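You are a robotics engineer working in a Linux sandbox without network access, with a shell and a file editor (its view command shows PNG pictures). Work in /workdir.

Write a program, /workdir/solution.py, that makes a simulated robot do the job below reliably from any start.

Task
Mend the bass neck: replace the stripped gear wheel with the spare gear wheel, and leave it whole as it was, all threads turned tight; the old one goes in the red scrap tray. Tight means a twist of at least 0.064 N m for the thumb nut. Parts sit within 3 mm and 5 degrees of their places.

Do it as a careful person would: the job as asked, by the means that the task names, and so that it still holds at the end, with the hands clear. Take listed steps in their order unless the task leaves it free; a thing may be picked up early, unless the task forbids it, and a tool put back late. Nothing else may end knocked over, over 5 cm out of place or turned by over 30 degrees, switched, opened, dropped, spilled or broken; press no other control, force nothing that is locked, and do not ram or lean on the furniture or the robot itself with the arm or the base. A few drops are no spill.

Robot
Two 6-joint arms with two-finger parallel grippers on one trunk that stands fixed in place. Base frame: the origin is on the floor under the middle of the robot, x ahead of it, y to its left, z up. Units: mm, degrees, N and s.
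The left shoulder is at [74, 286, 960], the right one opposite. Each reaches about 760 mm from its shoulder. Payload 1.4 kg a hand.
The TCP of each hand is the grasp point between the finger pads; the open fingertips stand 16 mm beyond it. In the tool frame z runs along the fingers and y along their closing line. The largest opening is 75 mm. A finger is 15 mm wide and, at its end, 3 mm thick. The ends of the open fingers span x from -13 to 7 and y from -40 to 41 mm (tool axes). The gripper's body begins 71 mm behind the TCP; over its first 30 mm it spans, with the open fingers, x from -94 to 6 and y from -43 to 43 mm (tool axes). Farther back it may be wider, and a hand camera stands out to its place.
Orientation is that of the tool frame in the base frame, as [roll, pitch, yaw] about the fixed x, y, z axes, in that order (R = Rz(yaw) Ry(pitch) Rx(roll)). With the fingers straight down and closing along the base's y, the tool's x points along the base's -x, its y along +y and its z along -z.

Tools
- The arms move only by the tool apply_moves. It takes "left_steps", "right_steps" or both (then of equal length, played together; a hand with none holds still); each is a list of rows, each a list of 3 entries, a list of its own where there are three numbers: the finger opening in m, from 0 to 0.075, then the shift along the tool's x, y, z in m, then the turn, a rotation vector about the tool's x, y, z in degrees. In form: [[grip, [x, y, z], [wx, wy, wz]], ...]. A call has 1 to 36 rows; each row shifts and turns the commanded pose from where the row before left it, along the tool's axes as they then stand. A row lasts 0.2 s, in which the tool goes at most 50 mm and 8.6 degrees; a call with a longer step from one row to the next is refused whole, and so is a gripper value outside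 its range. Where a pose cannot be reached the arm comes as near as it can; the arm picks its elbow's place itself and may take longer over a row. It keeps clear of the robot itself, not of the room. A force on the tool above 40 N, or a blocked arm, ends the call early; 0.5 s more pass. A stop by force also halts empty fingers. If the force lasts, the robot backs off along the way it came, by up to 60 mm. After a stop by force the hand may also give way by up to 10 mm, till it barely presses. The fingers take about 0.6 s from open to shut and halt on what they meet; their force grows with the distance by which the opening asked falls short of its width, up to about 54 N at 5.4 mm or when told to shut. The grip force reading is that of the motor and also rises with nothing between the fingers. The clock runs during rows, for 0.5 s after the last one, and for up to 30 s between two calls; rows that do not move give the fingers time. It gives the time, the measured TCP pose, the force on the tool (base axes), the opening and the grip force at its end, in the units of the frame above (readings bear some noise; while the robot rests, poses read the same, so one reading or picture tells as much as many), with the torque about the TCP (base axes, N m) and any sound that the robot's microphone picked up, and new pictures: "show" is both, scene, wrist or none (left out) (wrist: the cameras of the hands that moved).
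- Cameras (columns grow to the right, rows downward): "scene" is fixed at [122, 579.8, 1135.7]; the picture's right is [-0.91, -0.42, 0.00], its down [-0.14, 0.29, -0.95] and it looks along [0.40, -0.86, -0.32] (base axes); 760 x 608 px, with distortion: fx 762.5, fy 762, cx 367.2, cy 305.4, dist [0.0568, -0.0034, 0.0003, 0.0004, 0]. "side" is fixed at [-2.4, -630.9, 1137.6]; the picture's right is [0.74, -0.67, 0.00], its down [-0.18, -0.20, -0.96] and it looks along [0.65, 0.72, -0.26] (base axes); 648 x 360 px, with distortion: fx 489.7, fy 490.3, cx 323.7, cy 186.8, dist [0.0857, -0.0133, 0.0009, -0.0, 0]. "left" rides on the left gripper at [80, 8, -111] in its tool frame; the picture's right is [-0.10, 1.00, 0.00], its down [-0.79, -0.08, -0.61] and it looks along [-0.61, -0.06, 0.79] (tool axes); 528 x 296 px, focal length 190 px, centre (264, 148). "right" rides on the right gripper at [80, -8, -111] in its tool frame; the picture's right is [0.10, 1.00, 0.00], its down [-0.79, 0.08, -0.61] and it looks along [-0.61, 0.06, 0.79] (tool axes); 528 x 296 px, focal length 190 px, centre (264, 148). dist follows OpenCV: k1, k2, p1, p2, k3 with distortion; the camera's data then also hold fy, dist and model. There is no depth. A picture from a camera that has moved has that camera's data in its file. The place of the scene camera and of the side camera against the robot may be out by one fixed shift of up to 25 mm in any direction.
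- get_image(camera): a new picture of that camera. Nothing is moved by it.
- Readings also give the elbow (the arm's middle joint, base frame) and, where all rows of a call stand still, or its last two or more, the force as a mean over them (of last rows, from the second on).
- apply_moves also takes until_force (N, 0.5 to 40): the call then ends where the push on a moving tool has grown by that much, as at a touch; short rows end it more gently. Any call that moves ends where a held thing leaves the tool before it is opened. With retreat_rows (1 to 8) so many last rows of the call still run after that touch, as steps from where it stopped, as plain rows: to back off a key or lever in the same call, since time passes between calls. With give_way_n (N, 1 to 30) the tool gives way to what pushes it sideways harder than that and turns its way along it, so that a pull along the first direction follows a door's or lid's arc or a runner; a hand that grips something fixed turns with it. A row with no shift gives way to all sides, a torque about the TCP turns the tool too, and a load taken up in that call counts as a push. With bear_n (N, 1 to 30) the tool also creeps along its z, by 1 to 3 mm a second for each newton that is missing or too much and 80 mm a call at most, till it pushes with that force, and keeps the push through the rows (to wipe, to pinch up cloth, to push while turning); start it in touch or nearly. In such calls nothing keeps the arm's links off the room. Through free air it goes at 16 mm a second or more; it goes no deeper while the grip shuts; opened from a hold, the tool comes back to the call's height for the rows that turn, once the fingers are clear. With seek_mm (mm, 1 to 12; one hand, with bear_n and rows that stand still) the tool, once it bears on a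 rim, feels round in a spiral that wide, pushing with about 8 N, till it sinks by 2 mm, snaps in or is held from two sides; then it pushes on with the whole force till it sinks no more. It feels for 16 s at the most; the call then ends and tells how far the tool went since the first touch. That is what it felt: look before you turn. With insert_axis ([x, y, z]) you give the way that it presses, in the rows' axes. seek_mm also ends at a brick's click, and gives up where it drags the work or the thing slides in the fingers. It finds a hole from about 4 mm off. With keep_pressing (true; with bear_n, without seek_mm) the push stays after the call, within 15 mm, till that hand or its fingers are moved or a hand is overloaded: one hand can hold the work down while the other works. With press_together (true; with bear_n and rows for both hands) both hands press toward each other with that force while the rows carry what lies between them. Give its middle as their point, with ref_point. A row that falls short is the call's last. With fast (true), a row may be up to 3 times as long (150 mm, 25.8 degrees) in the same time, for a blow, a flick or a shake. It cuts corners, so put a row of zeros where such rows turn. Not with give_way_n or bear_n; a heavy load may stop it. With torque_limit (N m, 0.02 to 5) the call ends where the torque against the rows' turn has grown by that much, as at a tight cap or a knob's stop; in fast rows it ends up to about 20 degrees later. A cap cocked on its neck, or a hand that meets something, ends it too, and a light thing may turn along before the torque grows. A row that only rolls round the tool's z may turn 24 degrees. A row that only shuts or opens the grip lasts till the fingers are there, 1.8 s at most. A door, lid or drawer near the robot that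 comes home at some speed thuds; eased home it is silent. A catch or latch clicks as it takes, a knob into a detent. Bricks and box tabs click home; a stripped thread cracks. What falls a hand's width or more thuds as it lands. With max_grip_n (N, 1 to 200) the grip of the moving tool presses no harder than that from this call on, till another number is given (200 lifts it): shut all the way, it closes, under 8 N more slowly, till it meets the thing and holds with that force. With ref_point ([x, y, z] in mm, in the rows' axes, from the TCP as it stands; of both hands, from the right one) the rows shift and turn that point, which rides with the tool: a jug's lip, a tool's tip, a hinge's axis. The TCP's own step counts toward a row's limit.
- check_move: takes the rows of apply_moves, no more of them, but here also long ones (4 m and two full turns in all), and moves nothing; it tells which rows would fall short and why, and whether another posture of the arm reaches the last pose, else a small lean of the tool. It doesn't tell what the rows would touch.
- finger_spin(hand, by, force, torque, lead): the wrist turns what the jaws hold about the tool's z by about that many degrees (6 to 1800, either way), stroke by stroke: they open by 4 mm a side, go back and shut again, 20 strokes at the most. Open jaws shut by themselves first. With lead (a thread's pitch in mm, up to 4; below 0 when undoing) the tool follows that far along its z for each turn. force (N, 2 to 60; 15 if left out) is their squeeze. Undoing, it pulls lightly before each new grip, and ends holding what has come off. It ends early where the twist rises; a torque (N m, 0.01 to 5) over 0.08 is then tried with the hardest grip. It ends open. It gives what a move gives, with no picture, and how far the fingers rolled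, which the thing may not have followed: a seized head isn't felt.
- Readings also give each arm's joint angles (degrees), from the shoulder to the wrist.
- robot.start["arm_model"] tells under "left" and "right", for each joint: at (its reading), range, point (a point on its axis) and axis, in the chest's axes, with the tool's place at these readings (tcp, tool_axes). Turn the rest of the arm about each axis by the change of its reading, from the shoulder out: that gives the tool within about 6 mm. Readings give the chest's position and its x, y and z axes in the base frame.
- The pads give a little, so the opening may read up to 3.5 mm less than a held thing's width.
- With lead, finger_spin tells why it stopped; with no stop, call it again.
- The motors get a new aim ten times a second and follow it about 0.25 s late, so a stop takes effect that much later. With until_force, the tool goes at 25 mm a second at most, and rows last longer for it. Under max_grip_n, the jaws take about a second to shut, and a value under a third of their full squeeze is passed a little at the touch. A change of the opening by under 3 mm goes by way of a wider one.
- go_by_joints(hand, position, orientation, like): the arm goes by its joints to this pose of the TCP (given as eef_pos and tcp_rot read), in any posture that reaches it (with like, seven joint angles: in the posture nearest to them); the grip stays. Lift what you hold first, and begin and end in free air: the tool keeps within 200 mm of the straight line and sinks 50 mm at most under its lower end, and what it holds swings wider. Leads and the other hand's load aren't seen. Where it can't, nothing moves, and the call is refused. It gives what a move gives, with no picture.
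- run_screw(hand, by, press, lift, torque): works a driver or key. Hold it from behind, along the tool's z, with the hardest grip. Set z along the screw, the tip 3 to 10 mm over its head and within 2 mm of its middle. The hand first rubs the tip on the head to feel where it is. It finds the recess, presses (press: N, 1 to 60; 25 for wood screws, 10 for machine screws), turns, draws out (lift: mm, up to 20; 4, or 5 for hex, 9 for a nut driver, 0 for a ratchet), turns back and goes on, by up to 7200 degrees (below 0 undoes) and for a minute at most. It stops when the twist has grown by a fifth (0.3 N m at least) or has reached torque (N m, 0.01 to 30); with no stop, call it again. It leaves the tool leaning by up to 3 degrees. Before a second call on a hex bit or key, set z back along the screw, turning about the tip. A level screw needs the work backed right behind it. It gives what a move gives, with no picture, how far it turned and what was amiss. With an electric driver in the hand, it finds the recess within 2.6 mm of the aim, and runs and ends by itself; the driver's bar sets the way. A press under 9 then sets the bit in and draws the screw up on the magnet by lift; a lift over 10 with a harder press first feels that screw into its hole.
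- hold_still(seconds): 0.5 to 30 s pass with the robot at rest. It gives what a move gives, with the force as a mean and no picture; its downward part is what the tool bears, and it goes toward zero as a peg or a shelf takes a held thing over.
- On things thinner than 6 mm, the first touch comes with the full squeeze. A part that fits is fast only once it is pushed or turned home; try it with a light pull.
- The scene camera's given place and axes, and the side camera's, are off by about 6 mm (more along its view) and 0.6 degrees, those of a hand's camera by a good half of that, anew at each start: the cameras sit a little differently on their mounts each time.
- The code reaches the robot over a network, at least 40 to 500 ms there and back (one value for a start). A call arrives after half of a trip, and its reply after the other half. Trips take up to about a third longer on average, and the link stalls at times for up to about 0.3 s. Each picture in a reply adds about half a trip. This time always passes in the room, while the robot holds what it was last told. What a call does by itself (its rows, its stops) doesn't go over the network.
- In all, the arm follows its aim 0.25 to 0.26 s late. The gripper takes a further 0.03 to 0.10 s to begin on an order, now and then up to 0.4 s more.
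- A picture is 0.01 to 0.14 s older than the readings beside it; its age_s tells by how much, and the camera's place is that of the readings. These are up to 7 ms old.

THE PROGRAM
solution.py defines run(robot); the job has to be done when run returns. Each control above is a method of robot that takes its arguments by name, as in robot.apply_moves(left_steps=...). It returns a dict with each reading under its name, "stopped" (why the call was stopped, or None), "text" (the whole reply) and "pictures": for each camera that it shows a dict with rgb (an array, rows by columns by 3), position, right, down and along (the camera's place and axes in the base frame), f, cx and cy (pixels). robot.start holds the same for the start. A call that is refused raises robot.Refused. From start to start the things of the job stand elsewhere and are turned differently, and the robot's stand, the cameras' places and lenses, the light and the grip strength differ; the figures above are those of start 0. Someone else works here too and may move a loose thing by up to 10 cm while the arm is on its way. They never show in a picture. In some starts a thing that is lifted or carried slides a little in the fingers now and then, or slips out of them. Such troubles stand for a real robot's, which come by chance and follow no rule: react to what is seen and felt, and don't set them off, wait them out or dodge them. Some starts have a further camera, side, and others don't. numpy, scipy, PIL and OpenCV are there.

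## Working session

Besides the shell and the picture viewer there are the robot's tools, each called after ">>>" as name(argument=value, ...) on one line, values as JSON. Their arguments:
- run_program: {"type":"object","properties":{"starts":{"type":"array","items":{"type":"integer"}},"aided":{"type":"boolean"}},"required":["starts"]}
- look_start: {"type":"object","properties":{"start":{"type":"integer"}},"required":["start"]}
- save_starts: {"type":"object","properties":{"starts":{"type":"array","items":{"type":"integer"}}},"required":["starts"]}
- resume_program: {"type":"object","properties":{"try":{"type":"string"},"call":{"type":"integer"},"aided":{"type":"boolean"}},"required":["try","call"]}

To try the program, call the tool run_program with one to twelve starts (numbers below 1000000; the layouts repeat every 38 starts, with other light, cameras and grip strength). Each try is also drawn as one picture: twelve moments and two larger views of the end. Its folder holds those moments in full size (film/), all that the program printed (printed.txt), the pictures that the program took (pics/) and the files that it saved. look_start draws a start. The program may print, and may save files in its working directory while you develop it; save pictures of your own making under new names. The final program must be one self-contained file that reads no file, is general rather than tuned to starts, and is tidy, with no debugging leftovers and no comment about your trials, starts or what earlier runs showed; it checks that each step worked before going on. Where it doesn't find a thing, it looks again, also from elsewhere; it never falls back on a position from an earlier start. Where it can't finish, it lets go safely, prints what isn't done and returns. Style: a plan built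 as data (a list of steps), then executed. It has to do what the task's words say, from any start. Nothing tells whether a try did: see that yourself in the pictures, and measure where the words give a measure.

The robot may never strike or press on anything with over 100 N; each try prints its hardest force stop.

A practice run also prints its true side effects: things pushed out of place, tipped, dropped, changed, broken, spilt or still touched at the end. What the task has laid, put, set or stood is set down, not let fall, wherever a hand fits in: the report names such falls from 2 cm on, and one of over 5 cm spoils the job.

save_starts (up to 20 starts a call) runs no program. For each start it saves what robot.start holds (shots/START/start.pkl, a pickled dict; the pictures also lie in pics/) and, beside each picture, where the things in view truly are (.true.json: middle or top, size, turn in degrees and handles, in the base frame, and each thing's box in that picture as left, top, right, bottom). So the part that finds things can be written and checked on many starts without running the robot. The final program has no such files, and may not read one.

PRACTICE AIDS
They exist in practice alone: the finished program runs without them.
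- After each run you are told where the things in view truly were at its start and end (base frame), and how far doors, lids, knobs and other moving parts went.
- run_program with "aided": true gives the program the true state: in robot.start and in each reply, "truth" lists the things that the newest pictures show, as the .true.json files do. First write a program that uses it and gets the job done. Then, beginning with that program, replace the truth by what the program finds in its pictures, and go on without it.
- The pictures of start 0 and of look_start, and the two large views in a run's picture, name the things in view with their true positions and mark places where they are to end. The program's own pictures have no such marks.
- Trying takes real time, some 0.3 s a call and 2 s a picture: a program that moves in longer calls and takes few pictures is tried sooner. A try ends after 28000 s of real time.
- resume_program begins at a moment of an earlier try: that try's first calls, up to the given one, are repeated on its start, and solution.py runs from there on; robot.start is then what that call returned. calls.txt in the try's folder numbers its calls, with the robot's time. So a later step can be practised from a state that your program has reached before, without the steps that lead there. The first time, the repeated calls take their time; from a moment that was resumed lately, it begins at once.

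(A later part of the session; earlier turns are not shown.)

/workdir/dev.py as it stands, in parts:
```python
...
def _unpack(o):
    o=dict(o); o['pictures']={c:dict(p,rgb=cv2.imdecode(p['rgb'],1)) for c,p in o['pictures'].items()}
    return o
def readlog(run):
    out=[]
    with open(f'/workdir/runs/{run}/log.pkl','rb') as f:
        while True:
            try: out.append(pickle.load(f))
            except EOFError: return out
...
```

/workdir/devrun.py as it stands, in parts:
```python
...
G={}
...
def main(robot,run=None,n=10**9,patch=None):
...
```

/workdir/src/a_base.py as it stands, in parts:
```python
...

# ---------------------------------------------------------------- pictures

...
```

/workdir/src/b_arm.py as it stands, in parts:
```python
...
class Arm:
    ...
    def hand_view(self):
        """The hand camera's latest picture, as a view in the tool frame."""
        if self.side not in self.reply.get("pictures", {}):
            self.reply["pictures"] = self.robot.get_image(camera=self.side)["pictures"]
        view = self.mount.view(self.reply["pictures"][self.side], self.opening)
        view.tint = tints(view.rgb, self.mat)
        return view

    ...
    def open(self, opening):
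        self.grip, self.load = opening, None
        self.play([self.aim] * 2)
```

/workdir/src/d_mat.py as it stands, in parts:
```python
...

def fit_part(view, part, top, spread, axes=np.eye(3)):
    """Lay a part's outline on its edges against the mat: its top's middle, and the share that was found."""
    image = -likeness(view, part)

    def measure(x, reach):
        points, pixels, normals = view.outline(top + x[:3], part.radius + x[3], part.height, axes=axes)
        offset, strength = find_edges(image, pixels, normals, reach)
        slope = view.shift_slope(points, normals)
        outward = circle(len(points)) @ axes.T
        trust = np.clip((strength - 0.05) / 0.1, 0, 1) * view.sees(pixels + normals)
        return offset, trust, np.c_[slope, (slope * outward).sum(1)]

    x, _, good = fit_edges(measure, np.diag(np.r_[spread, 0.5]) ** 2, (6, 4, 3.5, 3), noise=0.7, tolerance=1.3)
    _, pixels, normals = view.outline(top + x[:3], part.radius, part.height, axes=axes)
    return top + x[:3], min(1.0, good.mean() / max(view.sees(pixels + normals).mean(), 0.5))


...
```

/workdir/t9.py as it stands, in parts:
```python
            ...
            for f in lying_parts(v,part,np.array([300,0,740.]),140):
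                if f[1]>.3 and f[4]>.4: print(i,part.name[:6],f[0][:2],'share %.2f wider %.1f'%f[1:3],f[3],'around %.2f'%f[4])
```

View /workdir/runs/017_start1/film.png

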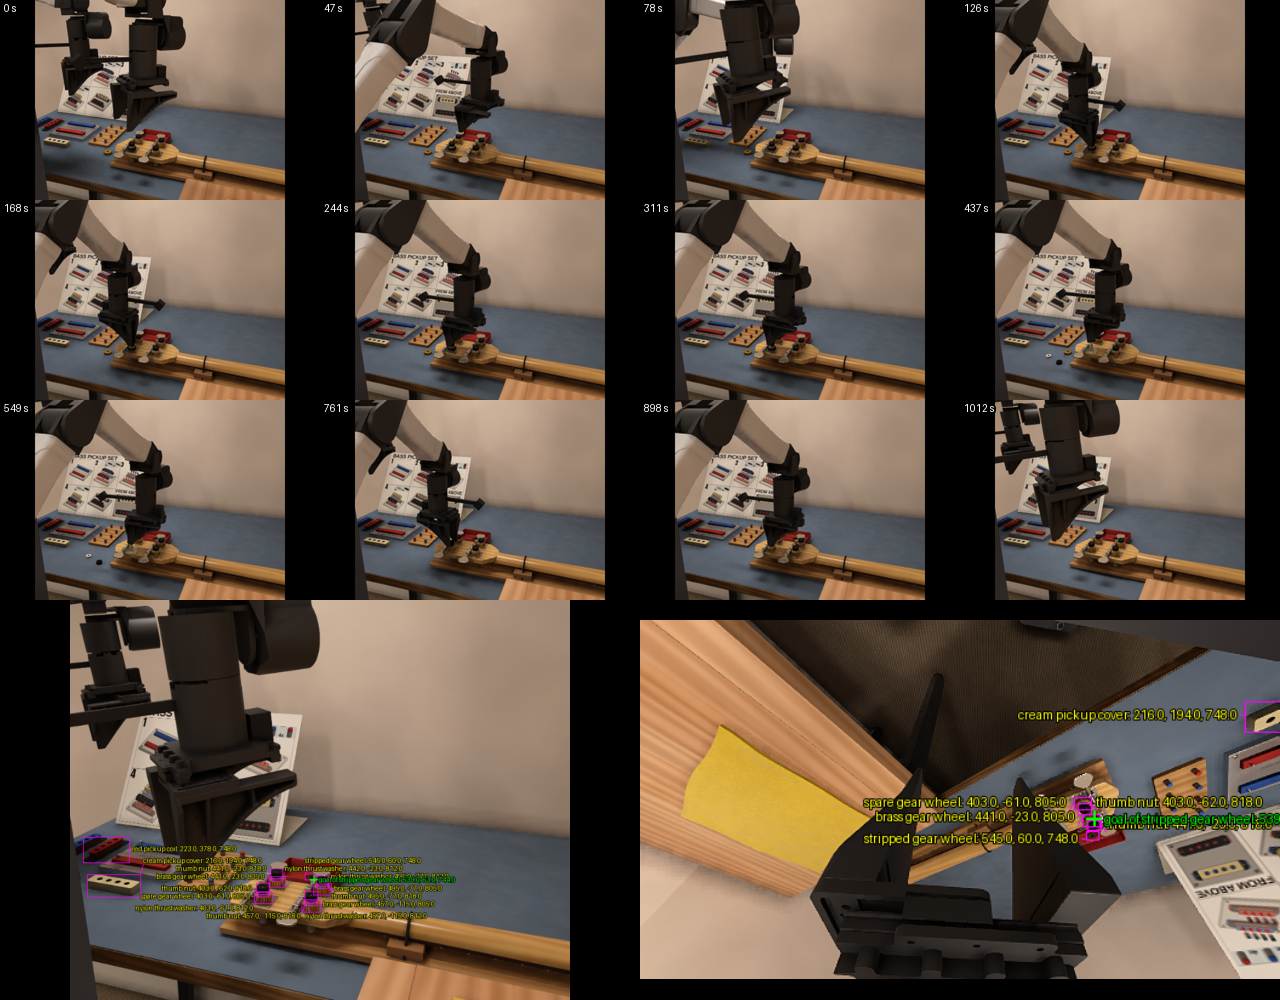

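```bash
cd /workdir; cat > tr.sh <<'EOF'
#!/bin/bash
# tr.sh run from to
awk -v a=$2 -v b=$3 '/^#/{n=substr($1,2)+0} n>=a&&n<=b' runs/$1/trace.txt | sed -E 's/carry_out>//; s/>settle>go>play/>S/; s/>settle>go/>S/; s/>go>play/>G/; s/>play//; s/([0-9]\.[0-9])[0-9]( |\])/\1\2/g; s/take_off>//; s/put_on>//; s/ gf [0-9]+//' | cut -c1-${4:-170}
EOF
chmod +x tr.sh; ./tr.sh 017_start1 128 222; ./tr.sh 017_start1 270 310
```

```text
#128 t425 r lift_off>over_stud>reach>S tip [0.8 0.4 10.2] h-46 l0 op 37.1 F [0.1 -0.6 -0.6] Tz -0.0 
#129 t429 r lift_off>over_stud>reach>S tip [-0.5 0.1 5.5] h-46 l0 op 37.1 F [1.3 0.2 0.2] Tz 0.0 
#130 t433 r lift_off>reach>S tip [-0.5 0.6 -20.3] h-47 l0 op 37.1 F [3.9 1.9 -0.6] Tz 0.0 
#131 t434 r lift_off>close tip [0.9 -1.3 -19.6] h-47 l0 op 24.6 F [-1.1 0.8 -0.3] Tz -0.0 
#132 t437 r lift_off>go tip [-1.7 -1.4 9.8] h-47 l1 op 24.6 F [0.4 -0.6 -2.2] Tz 0.0 
#133 t441 r lay_aside>travel>rise>go tip [-3.1 -2.6 18.3] h-47 l1 op 24.6 F [2.0 0.6 -0.9] Tz 0.0 
#134 t447 r lay_aside>travel>S tip [-115.7 24.4 18.1] h44 l0 op 24.6 F [1.0 1.6 -0.2] Tz 0.0 
#135 t452 r lay_aside>lower>S tip [-115.1 26.2 -63.8] h44 l0 op 24.6 F [2.6 1.7 -0.9] Tz 0.0 
#136 t454 r lay_aside>lower>go tip [-114.4 26.0 -81.5] h44 l1 op 24.6 F [-0.8 0.1 0.2] Tz 0.0 
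#137 t455 r lay_aside>lower>open tip [-114.6 26.2 -81.9] h44 l0 op 41.3 F [-0.9 -0.6 0.8] Tz 0.0 
#138 t458 r lay_aside>lower>rise>go tip [-114.9 24.6 20.2] h45 l0 op 41.3 F [0.8 0.7 -0.7] Tz -0.0 
== done: take off the stripped gear wheel
#140 t464 r scrap>take>pick>travel>park>go tip [-165.6 -230.9 163.5] h0 l5 op 41.3 F [-2.4 1.9 -3.1] Tz -0.0 
#141 t470 l scrap>take>pick>travel>S tip [-114.0 21.5 19.6] h-70 l30 op 42.9 F [1.2 -0.7 1.2] Tz 0.0 
#142 t474 l scrap>take>pick>S tip [-114.7 23.1 -51.6] h-69 l30 op 42.9 F [-0.4 0.9 0.5] Tz 0.0 
#143 t478 l scrap>take>pick>S tip [-114.5 20.1 -72.2] h-69 l30 op 42.9 F [0.3 0.2 0.5] Tz 0.0 
#144 t480 l scrap>take>pick>go tip [-113.1 19.0 -79.1] h-69 l30 op 42.9 F [-2.0 1.3 4.9] Tz -0.0 
#145 t481 l scrap>take>pick>close tip [-112.4 17.5 -78.8] h-69 l31 op 25.0 F [-1.2 2.3 4.2] Tz 0.0 
#147 t484 l scrap>locate_tray>views_of>travel>rise>go tip [-113.6 18.8 19.6] h-69 l30 op 25.0 F [0.0 0.0 -0.8] Tz -0.0 
#148 t490 l scrap>locate_tray>views_of>travel>S tip [85.6 87.2 45.5] h-26 l15 op 25.0 F [2.7 -1.1 1.2] Tz -0.0 
#149 t495 l scrap>travel>S tip [142.9 119.2 22.0] h-30 l20 op 25.0 F [-1.3 1.2 -0.8] Tz 0.0 
#150 t500 l scrap>lower>S tip [145.9 114.9 -58.7] h-30 l20 op 25.0 F [-1.3 0.1 0.0] Tz 0.0 
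#151 t502 l scrap>lower>go tip [148.8 113.8 -69.5] h-30 l20 op 25.0 F [-1.0 -0.2 -1.1] Tz 0.0 
#152 t503 l scrap>lower>open tip [149.1 113.7 -69.4] h-30 l21 op 41.0 F [-0.3 0.1 1.6] Tz -0.0 
#153 t505 l scrap>lower>rise>go tip [152.9 112.1 23.5] h-30 l21 op 41.0 F [5.7 -2.2 1.3] Tz 0.0 
#155 t509 l scrap>in_tray>locate_tray>views_of>travel>S tip [109.8 134.1 44.4] h-25 l15 op 74.9 F [-0.4 0.1 -0.4] Tz -0.0 
== done: lay the stripped gear wheel in the red tray
#156 t514 l take>pick>travel>park>go tip [-166.2 351.5 164.1] h0 l6 op 74.9 F [0.6 -0.6 0.4] Tz 0.0 
#157 t520 r take>pick>travel>S tip [-38.8 112.7 23.2] h65 l0 op 43.7 F [-0.9 -1.0 -0.7] Tz -0.0 
#158 t524 r take>pick>S tip [-40.3 115.5 -57.3] h65 l0 op 43.7 F [0.2 -0.4 0.2] Tz 0.0 
#159 t528 r take>pick>S tip [-39.5 117.9 -73.0] h65 l0 op 43.7 F [0.0 0.5 0.3] Tz 0.0 
#160 t530 r take>pick>go tip [-39.4 117.1 -82.4] h65 l0 op 43.3 F [2.5 3.8 3.1] Tz 0.0 
#161 t531 r take>pick>close tip [-40.0 117.6 -82.1] h65 l1 op 25.4 F [0.6 2.5 2.8] Tz -0.0 
#162 t533 r go tip [-41.3 115.2 -44.5] h65 l0 op 25.4 F [2.2 2.1 -0.8] Tz -0.0 
#163 t535 r slide_on>over_stud>travel>rise>go tip [-42.1 113.0 14.5] h65 l1 op 25.4 F [-0.1 -1.1 -2.0] Tz -0.0 
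#164 t542 r slide_on>over_stud>travel>S tip [-1.6 -2.5 16.9] h-47 l0 op 25.4 F [-0.9 -1.8 0.1] Tz -0.0 
#165 t546 r slide_on>over_stud>reach>S tip [1.1 0.4 7.1] h-47 l0 op 25.4 F [0.8 0.5 -0.3] Tz -0.0 
#166 t549 r slide_on>set_on_stud>reach>S tip [1.3 -1.7 2.4] h-46 l0 op 25.4 F [-0.7 -0.6 0.5] Tz 0.0 
#167 t551 r slide_on>set_on_stud>go tip [2.4 -1.7 -5.7] h-46 l0 op 25.4 F [0.1 -0.7 0.5] Tz -0.0 
#168 t553 r slide_on>go tip [2.3 -1.4 -21.5] h-47 l0 op 25.4 F [-0.3 0.3 1.2] Tz 0.0 
#169 t554 r slide_on>open tip [3.4 -1.0 -21.9] h-47 l1 op 39.4 F [0.1 0.0 0.1] Tz -0.0 
#170 t556 r over_stud>travel>rise>go tip [1.7 -1.0 19.1] h-46 l0 op 39.4 F [4.9 1.5 -1.1] Tz 0.0 
#171 t563 r over_stud>travel>S tip [-0.0 -0.1 20.8] h43 l0 op 39.4 F [-1.4 -0.7 -0.1] Tz -0.0 
#172 t566 r over_stud>reach>S tip [0.6 0.7 8.9] h44 l0 op 39.4 F [-0.7 -0.1 -1.1] Tz 0.0 
== done: put on the spare gear wheel
#173 t568 r take>pick>travel>rise>go tip [-0.9 0.4 16.3] h44 l0 op 39.4 F [0.1 -0.6 -1.1] Tz 0.0 
#174 t573 r take>pick>travel>S tip [-103.8 127.1 19.8] h92 l0 op 34.3 F [0.8 1.7 1.5] Tz -0.0 
#175 t577 r take>pick>S tip [-103.7 126.6 -57.8] h92 l0 op 34.3 F [0.6 0.5 0.5] Tz 0.0 
#176 t581 r take>pick>S tip [-102.6 130.8 -75.0] h92 l0 op 34.3 F [0.2 1.9 0.4] Tz 0.0 
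#177 t583 r take>pick>go tip [-102.3 130.7 -79.9] h92 l1 op 34.3 F [-0.6 -1.7 2.4] Tz -0.0 
#178 t584 r take>pick>close tip [-103.1 131.0 -80.0] h92 l1 op 14.8 F [1.4 1.7 3.6] Tz -0.0 
#179 t586 r go tip [-104.9 127.0 -40.6] h92 l0 op 14.8 F [-0.4 0.1 -0.9] Tz 0.0 
== trying to put on the washer: the washer sits badly in the fingers
#180 t588 r recover>rise>go tip [-105.7 124.6 19.5] h92 l1 op 14.8 F [-0.3 -1.3 0.3] Tz 0.0 
#181 t594 r recover>lay_aside>travel>S tip [-96.6 7.9 19.5] h120 l0 op 14.8 F [-1.2 -0.4 -0.2] Tz 0.0 
#182 t598 r recover>lay_aside>lower>S tip [-97.1 11.6 -65.5] h120 l0 op 14.8 F [-0.4 0.4 -0.9] Tz -0.0 
#183 t600 r recover>lay_aside>lower>go tip [-96.8 12.9 -82.8] h120 l0 op 14.8 F [-1.0 0.2 4.1] Tz 0.0 
#184 t602 r recover>lay_aside>lower>open tip [-93.1 16.3 -82.3] h121 l2 op 31.6 F [1.3 0.6 2.6] Tz 0.0 
#185 t604 r recover>lay_aside>lower>rise>go tip [-94.2 14.2 19.3] h121 l1 op 31.6 F [1.0 0.2 -1.0] Tz 0.0 
#186 t608 r take>pick>travel>S tip [-96.2 8.2 21.0] h130 l0 op 33.9 F [2.5 4.0 -0.3] Tz -0.0 
#187 t613 r take>pick>S tip [-95.3 7.2 -59.4] h131 l0 op 33.9 F [-0.1 -0.2 -0.5] Tz 0.0 
#188 t617 r take>pick>S tip [-94.4 9.3 -75.9] h130 l0 op 33.9 F [-0.4 -0.1 -1.2] Tz -0.0 
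#189 t618 r take>pick>go tip [-93.4 11.0 -82.5] h130 l0 op 33.9 F [0.2 -0.2 2.1] Tz 0.0 
#190 t620 r take>pick>close tip [-94.2 9.7 -83.0] h130 l0 op 15.6 F [-1.0 1.1 3.2] Tz 0.0 
#191 t621 r go tip [-94.4 7.8 -39.2] h130 l0 op 15.6 F [0.3 0.7 0.1] Tz -0.0 
#192 t624 r slide_on>over_stud>travel>rise>go tip [-94.8 6.8 18.9] h131 l1 op 15.6 F [0.7 0.0 0.0] Tz 0.0 
#193 t630 r slide_on>over_stud>travel>S tip [-0.9 0.9 19.0] h43 l0 op 15.6 F [0.8 0.1 -0.6] Tz 0.0 
#194 t633 r slide_on>over_stud>reach>S tip [0.2 0.2 10.4] h44 l0 op 15.6 F [-1.3 -1.1 0.2] Tz 0.0 
#195 t637 r slide_on>over_stud>reach>S tip [0.6 -0.9 8.1] h43 l0 op 15.6 F [1.0 0.5 0.5] Tz -0.0 
#196 t640 r slide_on>set_on_stud>reach>S tip [2.5 1.0 3.3] h43 l0 op 15.6 F [5.2 4.2 -0.7] Tz -0.0 
#197 t644 r slide_on>set_on_stud>reach>S tip [0.4 1.1 1.5] h43 l0 op 15.6 F [1.0 0.2 0.5] Tz 0.0 
#198 t647 r slide_on>set_on_stud>reach>S tip [-0.1 -0.1 1.4] h44 l0 op 15.6 F [-0.6 -0.7 -0.2] Tz 0.0 
#199 t651 r slide_on>set_on_stud>reach>S tip [2.4 0.4 2.1] h43 l0 op 15.6 F [-1.1 -0.3 0.1] Tz 0.0 
#200 t654 r slide_on>set_on_stud>reach>S tip [0.4 2.1 2.4] h43 l0 op 15.6 F [2.3 0.8 -0.2] Tz 0.0 
#201 t658 r slide_on>set_on_stud>reach>S tip [0.4 0.8 3.4] h44 l0 op 15.6 F [0.4 0.8 0.9] Tz 0.0 
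#202 t660 r slide_on>set_on_stud>go tip [1.8 0.4 -4.7] h44 l0 op 15.6 F [-0.9 -0.1 0.5] Tz 0.0 
#203 t662 r slide_on>go tip [1.2 0.3 -12.7] h44 l0 op 15.6 F [-0.5 0.2 2.3] Tz 0.0 
#204 t663 r slide_on>open tip [1.2 0.9 -13.0] h44 l0 op 30.4 F [0.8 0.9 1.1] Tz 0.0 
#205 t664 r over_stud>travel>rise>go tip [1.0 0.0 17.5] h44 l1 op 30.4 F [-0.1 -1.1 -0.5] Tz -0.0 
#206 t668 r over_stud>travel>S tip [-0.3 -0.5 18.0] h43 l0 op 39.4 F [-1.0 -1.3 -0.3] Tz 0.0 
#207 t672 r over_stud>reach>S tip [1.7 0.4 10.5] h44 l0 op 39.4 F [-0.1 -0.2 -0.1] Tz -0.0 
== done: put on the washer
#208 t673 r take>pick>travel>rise>go tip [-0.1 -0.3 17.4] h44 l1 op 39.4 F [6.0 4.1 -0.2] Tz 0.0 
#209 t677 r take>pick>travel>S tip [-84.4 69.2 19.9] h85 l0 op 36.7 F [-0.8 -0.2 -0.1] Tz 0.0 
#210 t682 r take>pick>S tip [-83.1 68.4 -59.4] h85 l0 op 36.7 F [0.3 -1.0 0.0] Tz 0.0 
#211 t686 r take>pick>S tip [-84.3 70.2 -75.5] h85 l0 op 36.7 F [0.3 0.1 -1.0] Tz 0.0 
#212 t687 r take>pick>go tip [-82.2 72.7 -81.4] h85 l1 op 36.7 F [-1.9 -1.7 2.9] Tz 0.0 
#213 t688 r take>pick>close tip [-83.5 72.4 -81.6] h85 l0 op 17.9 F [-0.8 0.2 2.0] Tz -0.0 
#214 t690 r go tip [-83.7 72.3 -40.2] h85 l0 op 17.9 F [-1.2 0.2 -0.5] Tz -0.0 
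#215 t692 r start_thread>over_stud>travel>rise>go tip [-83.1 72.3 19.5] h85 l0 op 17.9 F [0.3 -0.3 -0.8] Tz 0.0 
#216 t698 r start_thread>over_stud>travel>S tip [0.0 0.2 19.2] h126 l0 op 17.9 F [-4.1 -2.6 0.0] Tz 0.0 
#217 t701 r start_thread>over_stud>reach>S tip [0.0 0.8 9.2] h125 l0 op 17.9 F [-1.3 -1.4 0.0] Tz 0.0 
#218 t704 r start_thread>set_on_stud>reach>S tip [-1.8 2.7 -0.8] h125 l0 op 17.9 F [1.7 1.4 -1.5] Tz 0.0 
#219 t708 r start_thread>set_on_stud>reach>S tip [-1.0 1.0 3.9] h125 l0 op 17.9 F [2.0 2.6 -1.2] Tz -0.0 
#220 t712 r start_thread>set_on_stud>reach>S tip [-2.6 3.4 4.4] h126 l0 op 17.9 F [-0.9 -1.1 -1.0] Tz -0.0 
#221 t715 r start_thread>set_on_stud>reach>S tip [-0.6 3.1 5.9] h126 l0 op 17.9 F [-0.1 -0.1 -0.4] Tz 0.0 
#222 t719 r start_thread>set_on_stud>reach>S tip [-2.6 2.8 -1.1] h126 l0 op 17.9 F [2.0 1.1 -0.9] Tz 0.0 
#270 t905 r tighten>swing tip [2.3 -1.8 -2.5] h125 l0 op 33.9 F [5.4 4.6 -0.8] Tz -0.0 
#271 t908 r tighten>grip_nut>reach>S tip [0.1 -0.6 -6.1] h125 l0 op 33.9 F [-1.3 0.0 0.1] Tz -0.0 
#272 t912 r tighten>grip_nut>reach>S tip [1.1 0.8 -3.1] h125 l0 op 33.9 F [-1.1 -0.7 0.4] Tz -0.0 
#273 t915 r tighten>grip_nut>reach>S tip [-0.6 0.0 -4.9] h126 l0 op 33.9 F [-0.4 0.1 -0.3] Tz -0.0 
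#274 t918 r tighten>grip_nut>close tip [-0.4 0.7 -4.1] h126 l0 op 17.2 F [-0.1 0.1 0.6] Tz 0.0 
#275 t924 r tighten>swing tip [0.6 -0.7 -5.2] h-54 l1 op 17.2 F [1.8 1.0 1.4] Tz 0.0 
#276 t925 r tighten>open tip [0.5 -0.5 -5.2] h-54 l1 op 33.9 F [1.4 1.0 0.6] Tz -0.0 
#277 t931 r tighten>swing tip [-0.3 -1.5 -3.8] h125 l0 op 33.9 F [2.1 1.1 -1.1] Tz 0.0 
#278 t935 r tighten>grip_nut>reach>S tip [-0.2 -0.0 -3.9] h126 l0 op 33.9 F [1.7 0.1 -0.2] Tz 0.0 
#279 t937 r tighten>grip_nut>close tip [0.5 -0.8 -4.2] h126 l0 op 17.2 F [0.7 0.9 -0.2] Tz 0.0 
#280 t945 r tighten>swing tip [0.1 -0.2 -6.0] h-54 l1 op 17.2 F [-3.5 -1.9 1.8] Tz 0.0 
#281 t946 r tighten>open tip [0.2 -0.3 -5.9] h-54 l1 op 33.9 F [1.0 0.1 1.2] Tz 0.0 
#282 t952 r tighten>swing tip [0.3 -0.4 -5.1] h125 l0 op 33.9 F [2.6 1.6 -0.2] Tz 0.0 
#283 t956 r tighten>grip_nut>reach>S tip [1.3 1.7 -6.9] h126 l0 op 33.9 F [0.1 0.6 0.4] Tz 0.0 
#284 t958 r tighten>grip_nut>close tip [-0.4 0.4 -7.0] h125 l0 op 17.2 F [-1.6 -1.2 -0.7] Tz -0.0 
#285 t965 r tighten>swing tip [0.9 -1.7 -8.1] h-54 l1 op 17.2 F [2.0 0.6 1.9] Tz 0.0 
#286 t966 r tighten>open tip [-0.0 -1.9 -8.8] h-54 l1 op 33.9 F [1.7 1.0 0.0] Tz 0.0 
#287 t972 r tighten>swing tip [-1.3 -2.0 -2.9] h125 l0 op 33.9 F [1.9 0.3 -0.6] Tz -0.0 
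#288 t976 r tighten>grip_nut>reach>S tip [-1.2 -0.6 -6.7] h125 l0 op 33.9 F [-0.5 -1.3 0.5] Tz 0.0 
#289 t978 r tighten>grip_nut>close tip [-0.3 0.6 -6.7] h126 l0 op 17.2 F [-2.0 -2.4 1.1] Tz 0.0 
#290 t985 r tighten>swing tip [0.6 -1.6 -8.0] h-48 l1 op 17.2 F [-2.7 0.5 1.0] Tz -0.0 stopped in row 26 (right hand): the torque grew by the amount asked; the commanded 
#291 t987 r tighten>open tip [0.8 -1.2 -7.8] h-48 l1 op 34.3 F [0.1 0.8 -0.5] Tz 0.0 
#292 t994 r tighten>nut_is_tight>grip_nut>reach>S tip [1.1 0.2 -5.5] h65 l0 op 34.3 F [0.0 0.4 0.8] Tz -0.0 
#293 t995 r tighten>nut_is_tight>grip_nut>close tip [0.6 -0.0 -5.6] h65 l0 op 17.9 F [-0.2 -0.2 -0.5] Tz -0.0 
#294 t996 r tighten>nut_is_tight>swing tip [0.9 -0.6 -5.4] h65 l0 op 17.9 F [0.1 -0.7 0.0] Tz 0.1 
#295 t997 r tighten>nut_is_tight>swing tip [1.2 -0.8 -5.5] h63 l0 op 17.9 F [0.4 -0.5 0.5] Tz 0.3 
== the thumb nut bears a twist of 0.2 N m
#296 t998 r tighten>nut_is_tight>open tip [-1.0 1.0 -5.8] h61 l0 op 33.9 F [-3.0 -1.6 0.7] Tz 0.0 
== done: tighten the thumb nut
#297 t1000 r inspect>over_stud>travel>rise>go tip [-2.5 0.0 17.2] h61 l0 op 33.9 F [0.3 0.7 -0.4] Tz 0.0 
#298 t1004 r inspect>over_stud>travel>S tip [0.0 -0.5 20.5] h43 l0 op 59.7 F [5.1 3.3 0.2] Tz -0.0 
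#299 t1007 r inspect>over_stud>reach>S tip [-0.1 0.1 6.1] h44 l0 op 59.7 F [-2.3 -2.2 -0.1] Tz 0.0 
== done: inspect the tuner
#300 t1009 r withdraw>recover>rise>go tip [-0.0 -0.7 18.2] h43 l1 op 59.7 F [-0.6 -0.1 -1.2] Tz 0.0 
#301 t1012 r withdraw>park>go tip [-167.5 -228.9 162.3] h0 l5 op 59.7 F [2.6 -1.0 1.7] Tz 0.0 
== done: take the hands away
```

```bash
cd /workdir; cp solution.py stub.py; cat > build.sh <<'EOF'
#!/bin/bash
cat src/a_base.py src/b_arm.py src/c_head.py src/d_mat.py src/e_job.py > solution.py
python3 -m pyflakes solution.py 2>/dev/null; python3 -c "import solution"; wc -l solution.py
EOF
chmod +x build.sh; ./build.sh
cat > t11.py <<'EOF'
from dev import *
import sys
L=readlog(sys.argv[1]); ims=[]
for n in map(int,sys.argv[3:]):
    o=_unpack(L[n][2]); p=list(o['pictures'].values())[0]['rgb']
    x0,y0,x1,y1,s=map(int,sys.argv[2].split(','))
    im=cv2.resize(p[y0:y1,x0:x1],None,fx=s,fy=s,interpolation=cv2.INTER_CUBIC)
    cv2.putText(im,str(n),(5,20),0,0.7,(255,255,0),2); ims.append(im)
cols=max(1,1600//ims[0].shape[1])
while len(ims)%cols and len(ims)>cols: ims.append(ims[0]*0)
cv2.imwrite('tmp/m.png',np.vstack([np.hstack(ims[i:i+cols]) for i in range(0,len(ims),cols)])[...,::-1])
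EOF
python3 t11.py 017_start1 214,90,334,190,4 162 175 176 179 191 214
```

```text
1402 solution.pyTraceback (most recent call last):
  File "/workdir/t11.py", line 5, in <module>
    o=_unpack(L[n][2]); p=list(o['pictures'].values())[0]['rgb']
      ^^^^^^^
NameError: name '_unpack' is not defined
```

View /workdir/tmp/m.png

```text
The path /workdir/tmp/m.png does not exist. Please provide a valid path.
```

>>> run_program(starts=[3])

```text
start 3: the program ran to its end; ended at 1019 s after 291 calls; force stops 0; side effects: none; picture: runs/018_start3/film.png
truly, at the start (base frame, mm): brass gear wheel middle [458.0, -114.0, 805.0], turned 135.0 degrees; nylon thrust washer middle [458.0, -114.0, 812.0], turned 135.0 degrees; brass gear wheel middle [496.0, -76.0, 805.0], turned 135.0 degrees; nylon thrust washer middle [496.0, -76.0, 812.0], turned 135.0 degrees; spare gear wheel middle [240.0, 22.0, 744.0], turned 9.0 degrees; nylon thrust washer middle [404.0, -61.0, 812.0], turned 135.0 degrees; brass gear wheel middle [443.0, -23.0, 805.0], turned 135.0 degrees; nylon thrust washer middle [443.0, -23.0, 812.0], turned 135.0 degrees; thumb nut middle [458.0, -114.0, 818.0], turned 135.0 degrees; thumb nut middle [496.0, -76.0, 818.0], turned 135.0 degrees; thumb nut middle [404.0, -61.0, 818.0], turned 135.0 degrees; thumb nut middle [443.0, -23.0, 818.0], turned 135.0 degrees; stripped gear wheel middle [404.0, -61.0, 805.0], turned 135.0 degrees; red scrap tray top [620.0, 135.0, 744.0], turned -76.0 degrees; blue pole magnet middle [371.0, 113.0, 752.0], turned -45.0 degrees; red pole magnet middle [339.0, 144.0, 752.0], turned -45.0 degrees
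truly, at the end (base frame, mm): brass gear wheel middle [458.0, -115.0, 805.0], turned 135.0 degrees; nylon thrust washer middle [457.0, -115.0, 812.0], turned 135.0 degrees; brass gear wheel middle [496.0, -77.0, 805.0], turned 135.0 degrees; nylon thrust washer middle [496.0, -77.0, 812.0], turned 135.0 degrees; spare gear wheel middle [404.0, -61.0, 805.0], turned -70.0 degrees; nylon thrust washer middle [403.0, -61.0, 812.0], turned 143.0 degrees; brass gear wheel middle [442.0, -23.0, 805.0], turned 135.0 degrees; nylon thrust washer middle [442.0, -23.0, 812.0], turned 135.0 degrees; thumb nut middle [457.0, -115.0, 818.0], turned 135.0 degrees; thumb nut middle [495.0, -77.0, 818.0], turned 135.0 degrees; thumb nut middle [403.0, -62.0, 818.0], turned 110.0 degrees; thumb nut middle [442.0, -23.0, 818.0], turned 135.0 degrees; stripped gear wheel middle [630.0, 135.0, 748.0], turned 31.0 degrees; red scrap tray top [620.0, 135.0, 744.0], turned -76.0 degrees; red pickup coil middle [223.0, 378.0, 748.0], turned 45.0 degrees; cream pickup cover middle [216.0, 194.0, 748.0], turned -45.0 degrees
done: find the tuner with the stripped gear wheel
done: find the spare gear wheel and the red tray
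done: take off the thumb nut
done: take off the washer
done: take off the stripped gear wheel
done: lay the stripped gear wheel in the red tray
done: put on the spare gear wheel
done: put on the washer
done: start the thumb nut
the thumb nut bears a twist of 0.29 N m
done: tighten the thumb nut
done: inspect the tuner
done: take the hands away
```

```bash
cd /workdir; sed -i 's/^from dev import \*/from dev import *\nfrom dev import _unpack/' t11.py; python3 t11.py 017_start1 214,90,334,190,4 162 175 176 179 191 214; ls runs | tail -3; cat stub.py
```

```text
016_start1
017_start1
018_start3
import sys; sys.path.insert(0,'/workdir')
from devrun import *
def run(robot): main(robot)
```

View /workdir/tmp/m.png

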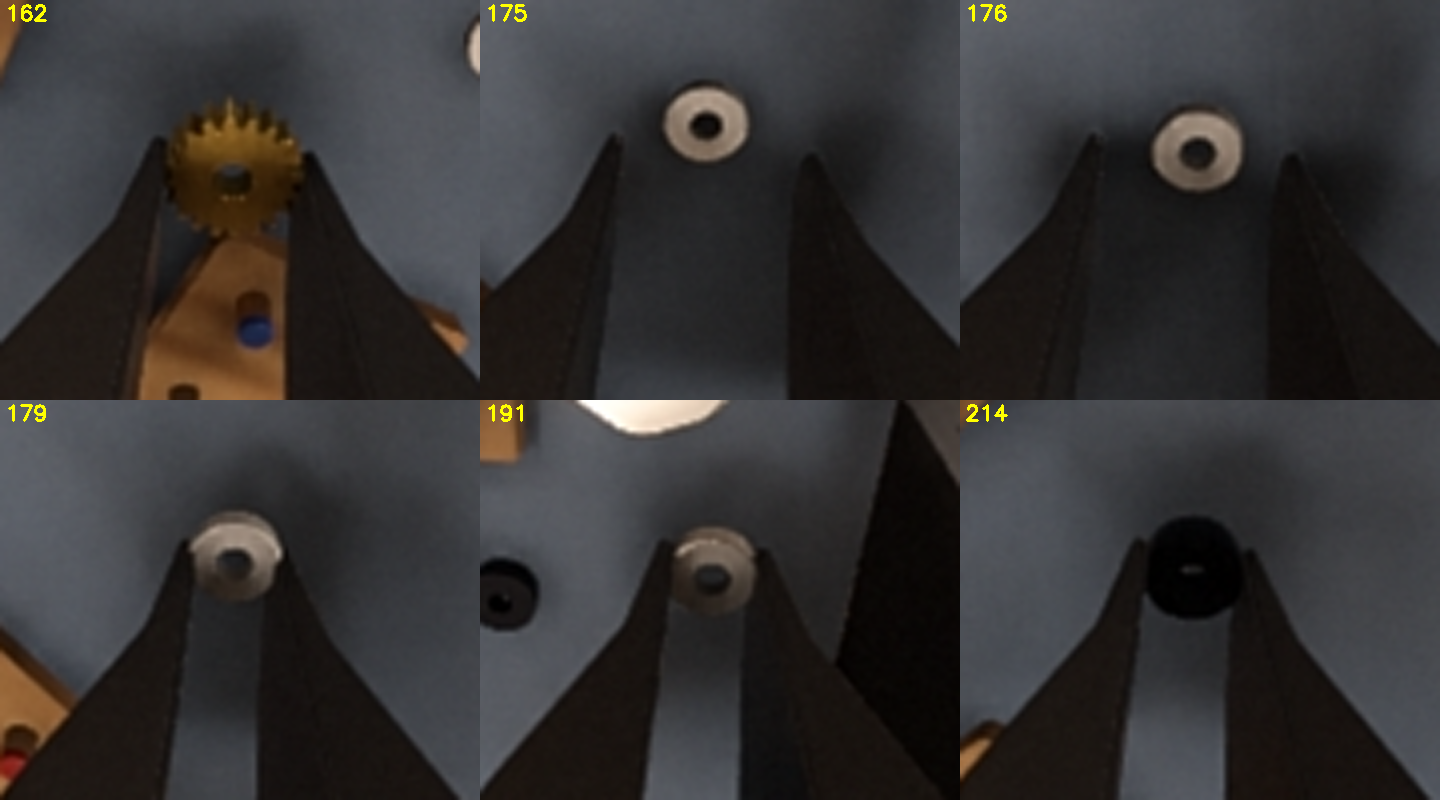

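```bash
cd /workdir; ls -l --time-style=full-iso runs/018_start3 runs/017_start1 | cut -c30-; ls -l --time-style=full-iso solution.py; ls runs/018_start3/pics | wc -l
cat > t12.py <<'EOF'
import sys; from devrun import *
def patch(G,rec,jobs):
    R=G['Repair']; w=R.weigh_up
    def w2(s):
        a=s.right; l=a.load; up=l.part.height*l.axes[:,2]
        for part in (l.part,l.part._replace(tint=(l.part.tint[0],l.part.tint[1],0.0))):
            top,share=G['fit_part'](a.hand_view(),part,l.bottom+up,(3.0,0.4,0.01),l.axes)
            print(rec.n,l.part.name,'prior',l.bottom,'fit',top-up,'share %.2f'%share)
        return w(s)
    R.weigh_up=w2
main(None,sys.argv[1],patch=patch)
EOF
time python3 t12.py 017_start1
```

```text
7086 1970-01-01 00:00:00.000000000 +0000 calls.txt
4096 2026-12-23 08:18:35.270001512 +0000 film
2785 1970-01-01 00:00:00.000000000 +0000 film.png
9117 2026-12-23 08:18:11.480033238 +0000 log.pkl
2288 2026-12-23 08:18:09.442411196 +0000 pics
 116 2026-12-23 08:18:03.707857233 +0000 printed.txt
  91 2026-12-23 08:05:00.308498274 +0000 solution.py
5002 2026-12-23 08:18:11.480033238 +0000 trace.txt



852 1970-01-01 00:00:00.000000000 +0000 calls.txt
096 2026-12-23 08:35:01.473957223 +0000 film
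712 1970-01-01 00:00:00.000000000 +0000 film.png
288 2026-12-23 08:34:35.150268312 +0000 pics
445 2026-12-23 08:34:37.309729904 +0000 printed.txt
471 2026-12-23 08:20:40.404514773 +0000 solution.py
-rw-r--r-- 1 agent agent 67471 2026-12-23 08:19:57.749188851 +0000 solution.py
232
162 spare gear wheel prior [1.50 0.00 16.08] fit [2.55 0.04 16.08] share 1.00
162 spare gear wheel prior [1.50 0.00 16.08] fit [2.55 0.04 16.08] share 1.00
179 washer prior [1.82 0.00 16.07] fit [4.66 0.44 16.07] share 1.00
179 washer prior [1.82 0.00 16.07] fit [4.89 0.56 16.07] share 1.00
#179 trying to put on the washer: the washer sits badly in the fingers
191 washer prior [0.86 0.00 16.03] fit [1.38 0.14 16.03] share 0.96
191 washer prior [0.86 0.00 16.03] fit [1.66 0.24 16.03] share 0.96
214 thumb nut prior [1.90 0.00 16.04] fit [3.03 -0.08 16.04] share 1.00
214 thumb nut prior [1.90 0.00 16.04] fit [1.75 -0.02 16.04] share 1.00
#295 the thumb nut bears a twist of 0.29 N m
real	0m21.891s
user	0m21.253s
sys	0m0.724s
```

```bash
cd /workdir; cp solution.py good_v1.py; cp stub.py solution.py
```

```text
(no output)
```

>>> run_program(starts=[11,17,19,33], aided=true)

```text
start 11: the program ran to its end; ended at 1070 s after 314 calls; force stops 0; side effects: none; picture: runs/019_start11/film.png
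truly, at the start (base frame, mm): brass gear wheel middle [458.0, -115.0, 805.0], turned 135.0 degrees; nylon thrust washer middle [458.0, -115.0, 812.0], turned 135.0 degrees; brass gear wheel middle [496.0, -76.0, 805.0], turned 135.0 degrees; nylon thrust washer middle [496.0, -76.0, 812.0], turned 135.0 degrees; spare gear wheel middle [454.0, 107.0, 744.0], turned -49.0 degrees; nylon thrust washer middle [404.0, -61.0, 812.0], turned 135.0 degrees; brass gear wheel middle [443.0, -23.0, 805.0], turned 135.0 degrees; nylon thrust washer middle [443.0, -23.0, 812.0], turned 135.0 degrees; thumb nut middle [458.0, -115.0, 818.0], turned 135.0 degrees; thumb nut middle [496.0, -76.0, 818.0], turned 135.0 degrees; thumb nut middle [404.0, -61.0, 818.0], turned 135.0 degrees; thumb nut middle [443.0, -23.0, 818.0], turned 135.0 degrees; stripped gear wheel middle [404.0, -61.0, 805.0], turned 135.0 degrees; red scrap tray top [687.0, 67.0, 744.0], turned -8.0 degrees; leaflet middle [473.0, 452.0, 873.0], turned -45.0 degrees; red pickup coil middle [223.0, 378.0, 748.0], turned 45.0 degrees
truly, at the end (base frame, mm): brass gear wheel middle [454.0, -119.0, 805.0], turned 136.0 degrees; nylon thrust washer middle [454.0, -119.0, 812.0], turned 135.0 degrees; brass gear wheel middle [492.0, -80.0, 805.0], turned 135.0 degrees; nylon thrust washer middle [491.0, -80.0, 812.0], turned 137.0 degrees; spare gear wheel middle [400.0, -66.0, 805.0], turned 84.0 degrees; nylon thrust washer middle [399.0, -66.0, 812.0], turned 89.0 degrees; brass gear wheel middle [437.0, -27.0, 805.0], turned 136.0 degrees; nylon thrust washer middle [437.0, -27.0, 812.0], turned 137.0 degrees; thumb nut middle [454.0, -119.0, 818.0], turned 136.0 degrees; thumb nut middle [492.0,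 -80.0, 818.0], turned 136.0 degrees; thumb nut middle [400.0, -66.0, 818.0], turned 172.0 degrees; thumb nut middle [437.0, -27.0, 818.0], turned 136.0 degrees; stripped gear wheel middle [698.0, 60.0, 748.0], turned -7.0 degrees; red scrap tray top [687.0, 67.0, 744.0], turned -8.0 degrees; cream pickup cover middle [216.0, 194.0, 748.0], turned -45.0 degrees; black pickup cover middle [124.0, 286.0, 748.0], turned -45.0 degrees
#307 the thumb nut bears a twist of 0.28 N m

start 17: the program ran to its end; ended at 1123 s after 320 calls; force stops 0; side effects: none; picture: runs/019_start17/film.png
truly, at the start (base frame, mm): brass gear wheel middle [458.0, -114.0, 805.0], turned 135.0 degrees; nylon thrust washer middle [458.0, -114.0, 812.0], turned 135.0 degrees; brass gear wheel middle [496.0, -76.0, 805.0], turned 135.0 degrees; nylon thrust washer middle [496.0, -76.0, 812.0], turned 135.0 degrees; spare gear wheel middle [560.0, -2.0, 744.0], turned -79.0 degrees; nylon thrust washer middle [404.0, -61.0, 812.0], turned 135.0 degrees; brass gear wheel middle [443.0, -23.0, 805.0], turned 135.0 degrees; nylon thrust washer middle [443.0, -23.0, 812.0], turned 135.0 degrees; thumb nut middle [458.0, -114.0, 818.0], turned 135.0 degrees; thumb nut middle [496.0, -76.0, 818.0], turned 135.0 degrees; thumb nut middle [404.0, -61.0, 818.0], turned 135.0 degrees; thumb nut middle [443.0, -23.0, 818.0], turned 135.0 degrees; stripped gear wheel middle [404.0, -61.0, 805.0], turned 135.0 degrees; red scrap tray top [602.0, 133.0, 744.0], turned -43.0 degrees; red pole magnet middle [339.0, 144.0, 752.0], turned -45.0 degrees; blue pole magnet middle [371.0, 113.0, 752.0], turned -45.0 degrees
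truly, at the end (base frame, mm): brass gear wheel middle [458.0, -115.0, 805.0], turned 135.0 degrees; nylon thrust washer middle [458.0, -115.0, 812.0], turned 135.0 degrees; brass gear wheel middle [496.0, -77.0, 805.0], turned 135.0 degrees; nylon thrust washer middle [496.0, -77.0, 812.0], turned 135.0 degrees; spare gear wheel middle [404.0, -61.0, 805.0], turned 128.0 degrees; nylon thrust washer middle [404.0, -61.0, 812.0], turned 144.0 degrees; brass gear wheel middle [442.0, -23.0, 805.0], turned 135.0 degrees; nylon thrust washer middle [442.0, -23.0, 812.0], turned 135.0 degrees; thumb nut middle [458.0, -115.0, 818.0], turned 135.0 degrees; thumb nut middle [496.0, -77.0, 818.0], turned 135.0 degrees; thumb nut middle [404.0, -61.0, 818.0], turned 163.0 degrees; thumb nut middle [442.0, -23.0, 818.0], turned 135.0 degrees; stripped gear wheel middle [606.0, 133.0, 748.0], turned 60.0 degrees; red scrap tray top [602.0, 133.0, 744.0], turned -43.0 degrees; cream pickup cover middle [216.0, 194.0, 748.0], turned -45.0 degrees; black pickup cover middle [124.0, 286.0, 748.0], turned -45.0 degrees
#151 trying to lay the stripped gear wheel in the red tray: the red tray is out of reach
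#192 trying to put on the spare gear wheel: the spare gear wheel sits badly in the fingers
#314 the thumb nut bears a twist of 0.34 N m

start 19: the program ran to its end; ended at 1087 s after 317 calls; force stops 0; side effects: none; picture: runs/019_start19/film.png
truly, at the start (base frame, mm): brass gear wheel middle [458.0, -114.0, 805.0], turned 135.0 degrees; nylon thrust washer middle [458.0, -114.0, 812.0], turned 135.0 degrees; brass gear wheel middle [496.0, -76.0, 805.0], turned 135.0 degrees; nylon thrust washer middle [496.0, -76.0, 812.0], turned 135.0 degrees; spare gear wheel middle [631.0, -46.0, 744.0], turned -49.0 degrees; nylon thrust washer middle [404.0, -61.0, 812.0], turned 135.0 degrees; brass gear wheel middle [443.0, -23.0, 805.0], turned 135.0 degrees; nylon thrust washer middle [443.0, -23.0, 812.0], turned 135.0 degrees; thumb nut middle [458.0, -114.0, 818.0], turned 135.0 degrees; thumb nut middle [496.0, -76.0, 818.0], turned 135.0 degrees; thumb nut middle [404.0, -61.0, 818.0], turned 135.0 degrees; thumb nut middle [443.0, -23.0, 818.0], turned 135.0 degrees; stripped gear wheel middle [404.0, -61.0, 805.0], turned 135.0 degrees; red scrap tray top [670.0, 79.0, 744.0], turned -41.0 degrees; leaflet middle [473.0, 452.0, 873.0], turned -45.0 degrees; red pickup coil middle [223.0, 378.0, 748.0], turned 45.0 degrees
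truly, at the end (base frame, mm): brass gear wheel middle [455.0, -116.0, 805.0], turned 135.0 degrees; nylon thrust washer middle [455.0, -116.0, 812.0], turned 135.0 degrees; brass gear wheel middle [493.0, -77.0, 805.0], turned 135.0 degrees; nylon thrust washer middle [493.0, -77.0, 812.0], turned 135.0 degrees; spare gear wheel middle [401.0, -62.0, 805.0], turned 115.0 degrees; nylon thrust washer middle [401.0, -62.0, 812.0], turned 86.0 degrees; brass gear wheel middle [439.0, -24.0, 805.0], turned 163.0 degrees; nylon thrust washer middle [439.0, -24.0, 812.0], turned 151.0 degrees; thumb nut middle [455.0, -116.0, 818.0], turned 135.0 degrees; thumb nut middle [493.0, -77.0, 818.0], turned 135.0 degrees; thumb nut middle [401.0, -62.0, 818.0], turned 160.0 degrees; thumb nut middle [439.0, -24.0, 819.0], turned 138.0 degrees; stripped gear wheel middle [684.0, 75.0, 748.0], turned -15.0 degrees; red scrap tray top [670.0, 79.0, 744.0], turned -41.0 degrees; red pickup coil middle [223.0, 378.0, 748.0], turned 45.0 degrees; cream pickup cover middle [216.0, 194.0, 748.0], turned -45.0 degrees
#209 trying to put on the washer: the washer doesn't go onto the stud
#311 the thumb nut bears a twist of 0.30 N m

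start 33: the program ran to its end; ended at 509 s after 152 calls; force stops 0; side effects: none; picture: runs/019_start33/film.png
truly, at the start (base frame, mm): brass gear wheel middle [458.0, -115.0, 805.0], turned 135.0 degrees; nylon thrust washer middle [458.0, -115.0, 812.0], turned 135.0 degrees; brass gear wheel middle [496.0, -76.0, 805.0], turned 135.0 degrees; nylon thrust washer middle [496.0, -76.0, 812.0], turned 135.0 degrees; spare gear wheel middle [429.0, -220.0, 744.0], turned -138.0 degrees; nylon thrust washer middle [404.0, -61.0, 812.0], turned 135.0 degrees; brass gear wheel middle [443.0, -23.0, 805.0], turned 135.0 degrees; nylon thrust washer middle [443.0, -23.0, 812.0], turned 135.0 degrees; thumb nut middle [458.0, -115.0, 818.0], turned 135.0 degrees; thumb nut middle [496.0, -76.0, 818.0], turned 135.0 degrees; thumb nut middle [404.0, -61.0, 818.0], turned 135.0 degrees; thumb nut middle [443.0, -23.0, 818.0], turned 135.0 degrees; stripped gear wheel middle [404.0, -61.0, 805.0], turned 135.0 degrees; red scrap tray top [610.0, 139.0, 744.0], turned -13.0 degrees; red pole magnet middle [339.0, 144.0, 752.0], turned -45.0 degrees; blue pole magnet middle [371.0, 113.0, 752.0], turned -45.0 degrees
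truly, at the end (base frame, mm): brass gear wheel middle [458.0, -115.0, 805.0], turned 135.0 degrees; nylon thrust washer middle [458.0, -115.0, 812.0], turned 135.0 degrees; brass gear wheel middle [496.0, -77.0, 805.0], turned 135.0 degrees; nylon thrust washer middle [496.0, -77.0, 812.0], turned 135.0 degrees; spare gear wheel middle [429.0, -220.0, 744.0], turned -138.0 degrees; nylon thrust washer middle [305.0, -10.0, 742.0], turned -12.0 degrees; brass gear wheel middle [442.0, -23.0, 805.0], turned 135.0 degrees; nylon thrust washer middle [442.0, -23.0, 812.0], turned 135.0 degrees; thumb nut middle [458.0, -115.0, 818.0], turned 135.0 degrees; thumb nut middle [496.0, -77.0, 818.0], turned 135.0 degrees; thumb nut middle [343.0, 28.0, 744.0], turned 69.0 degrees; thumb nut middle [442.0, -23.0, 818.0], turned 135.0 degrees; stripped gear wheel middle [616.0, 137.0, 748.0], turned 24.0 degrees; red scrap tray top [610.0, 139.0, 744.0], turned -13.0 degrees; cream pickup cover middle [216.0, 194.0, 748.0], turned -45.0 degrees; red pickup coil middle [223.0, 378.0, 748.0], turned 45.0 degrees
#151 trying to put on the spare gear wheel: no hand can get at the spare gear wheel
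#151 trying to put on the spare gear wheel: no hand can get at the spare gear wheel
#151 trying to put on the spare gear wheel: no hand can get at the spare gear wheel
#151 trying to put on the spare gear wheel: no hand can get at the spare gear wheel
#151 trying to put on the spare gear wheel: no hand can get at the spare gear wheel
#151 NOT DONE: put on the spare gear wheel; put on the washer; start the thumb nut; tighten the thumb nut; inspect the tuner
```

```bash
cd /workdir; cat > t13.py <<'EOF'
# when did the neck / neighbours move?
from dev import *
import sys
for run in sys.argv[1:]:
    L=readlog(run); T={}
    for l in open(f'runs/{run}/trace.txt'):
        if l[0]=='#': T[int(l.split()[0][1:])]=l.split(' tip')[0].replace('carry_out>','')
    ref={}; print(run); lastn={}
    for n,e in enumerate(L):
        if not e[2].get('pictures'): continue
        for t in e[2].get('truth',[]):
            if t['name'] not in('brass gear wheel','red scrap tray') : continue
            c=np.array(t['centre']); k=next((k for k in ref if k[0]==t['name'] and np.linalg.norm(ref[k][0]-c)<25),None)
            if k is None: k=(t['name'],len(ref)); ref[k]=(c,t['yaw'])
            elif np.linalg.norm(ref[k][0]-c)>float(os.environ.get('TH',0.8)) or abs(ref[k][1]-t['yaw'])>2:
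                print(' ',lastn[k],'->',T.get(n,n),k[0][:5],ref[k][0],'d',c-ref[k][0],'yaw %.1f'%(t['yaw']-ref[k][1])); ref[k]=(c,t['yaw'])
            lastn[k]=n
EOF
python3 t13.py 019_start11 019_start19 019_start17 017_start1 | cut -c1-200
```

```text
019_start11Traceback (most recent call last):
  File "/workdir/t13.py", line 13, in <module>
    c=np.array(t['centre']); k=next((k for k in ref if k[0]==t['name'] and np.linalg.norm(ref[k][0]-c)<25),None)
               ~^^^^^^^^^^
KeyError: 'centre'
```

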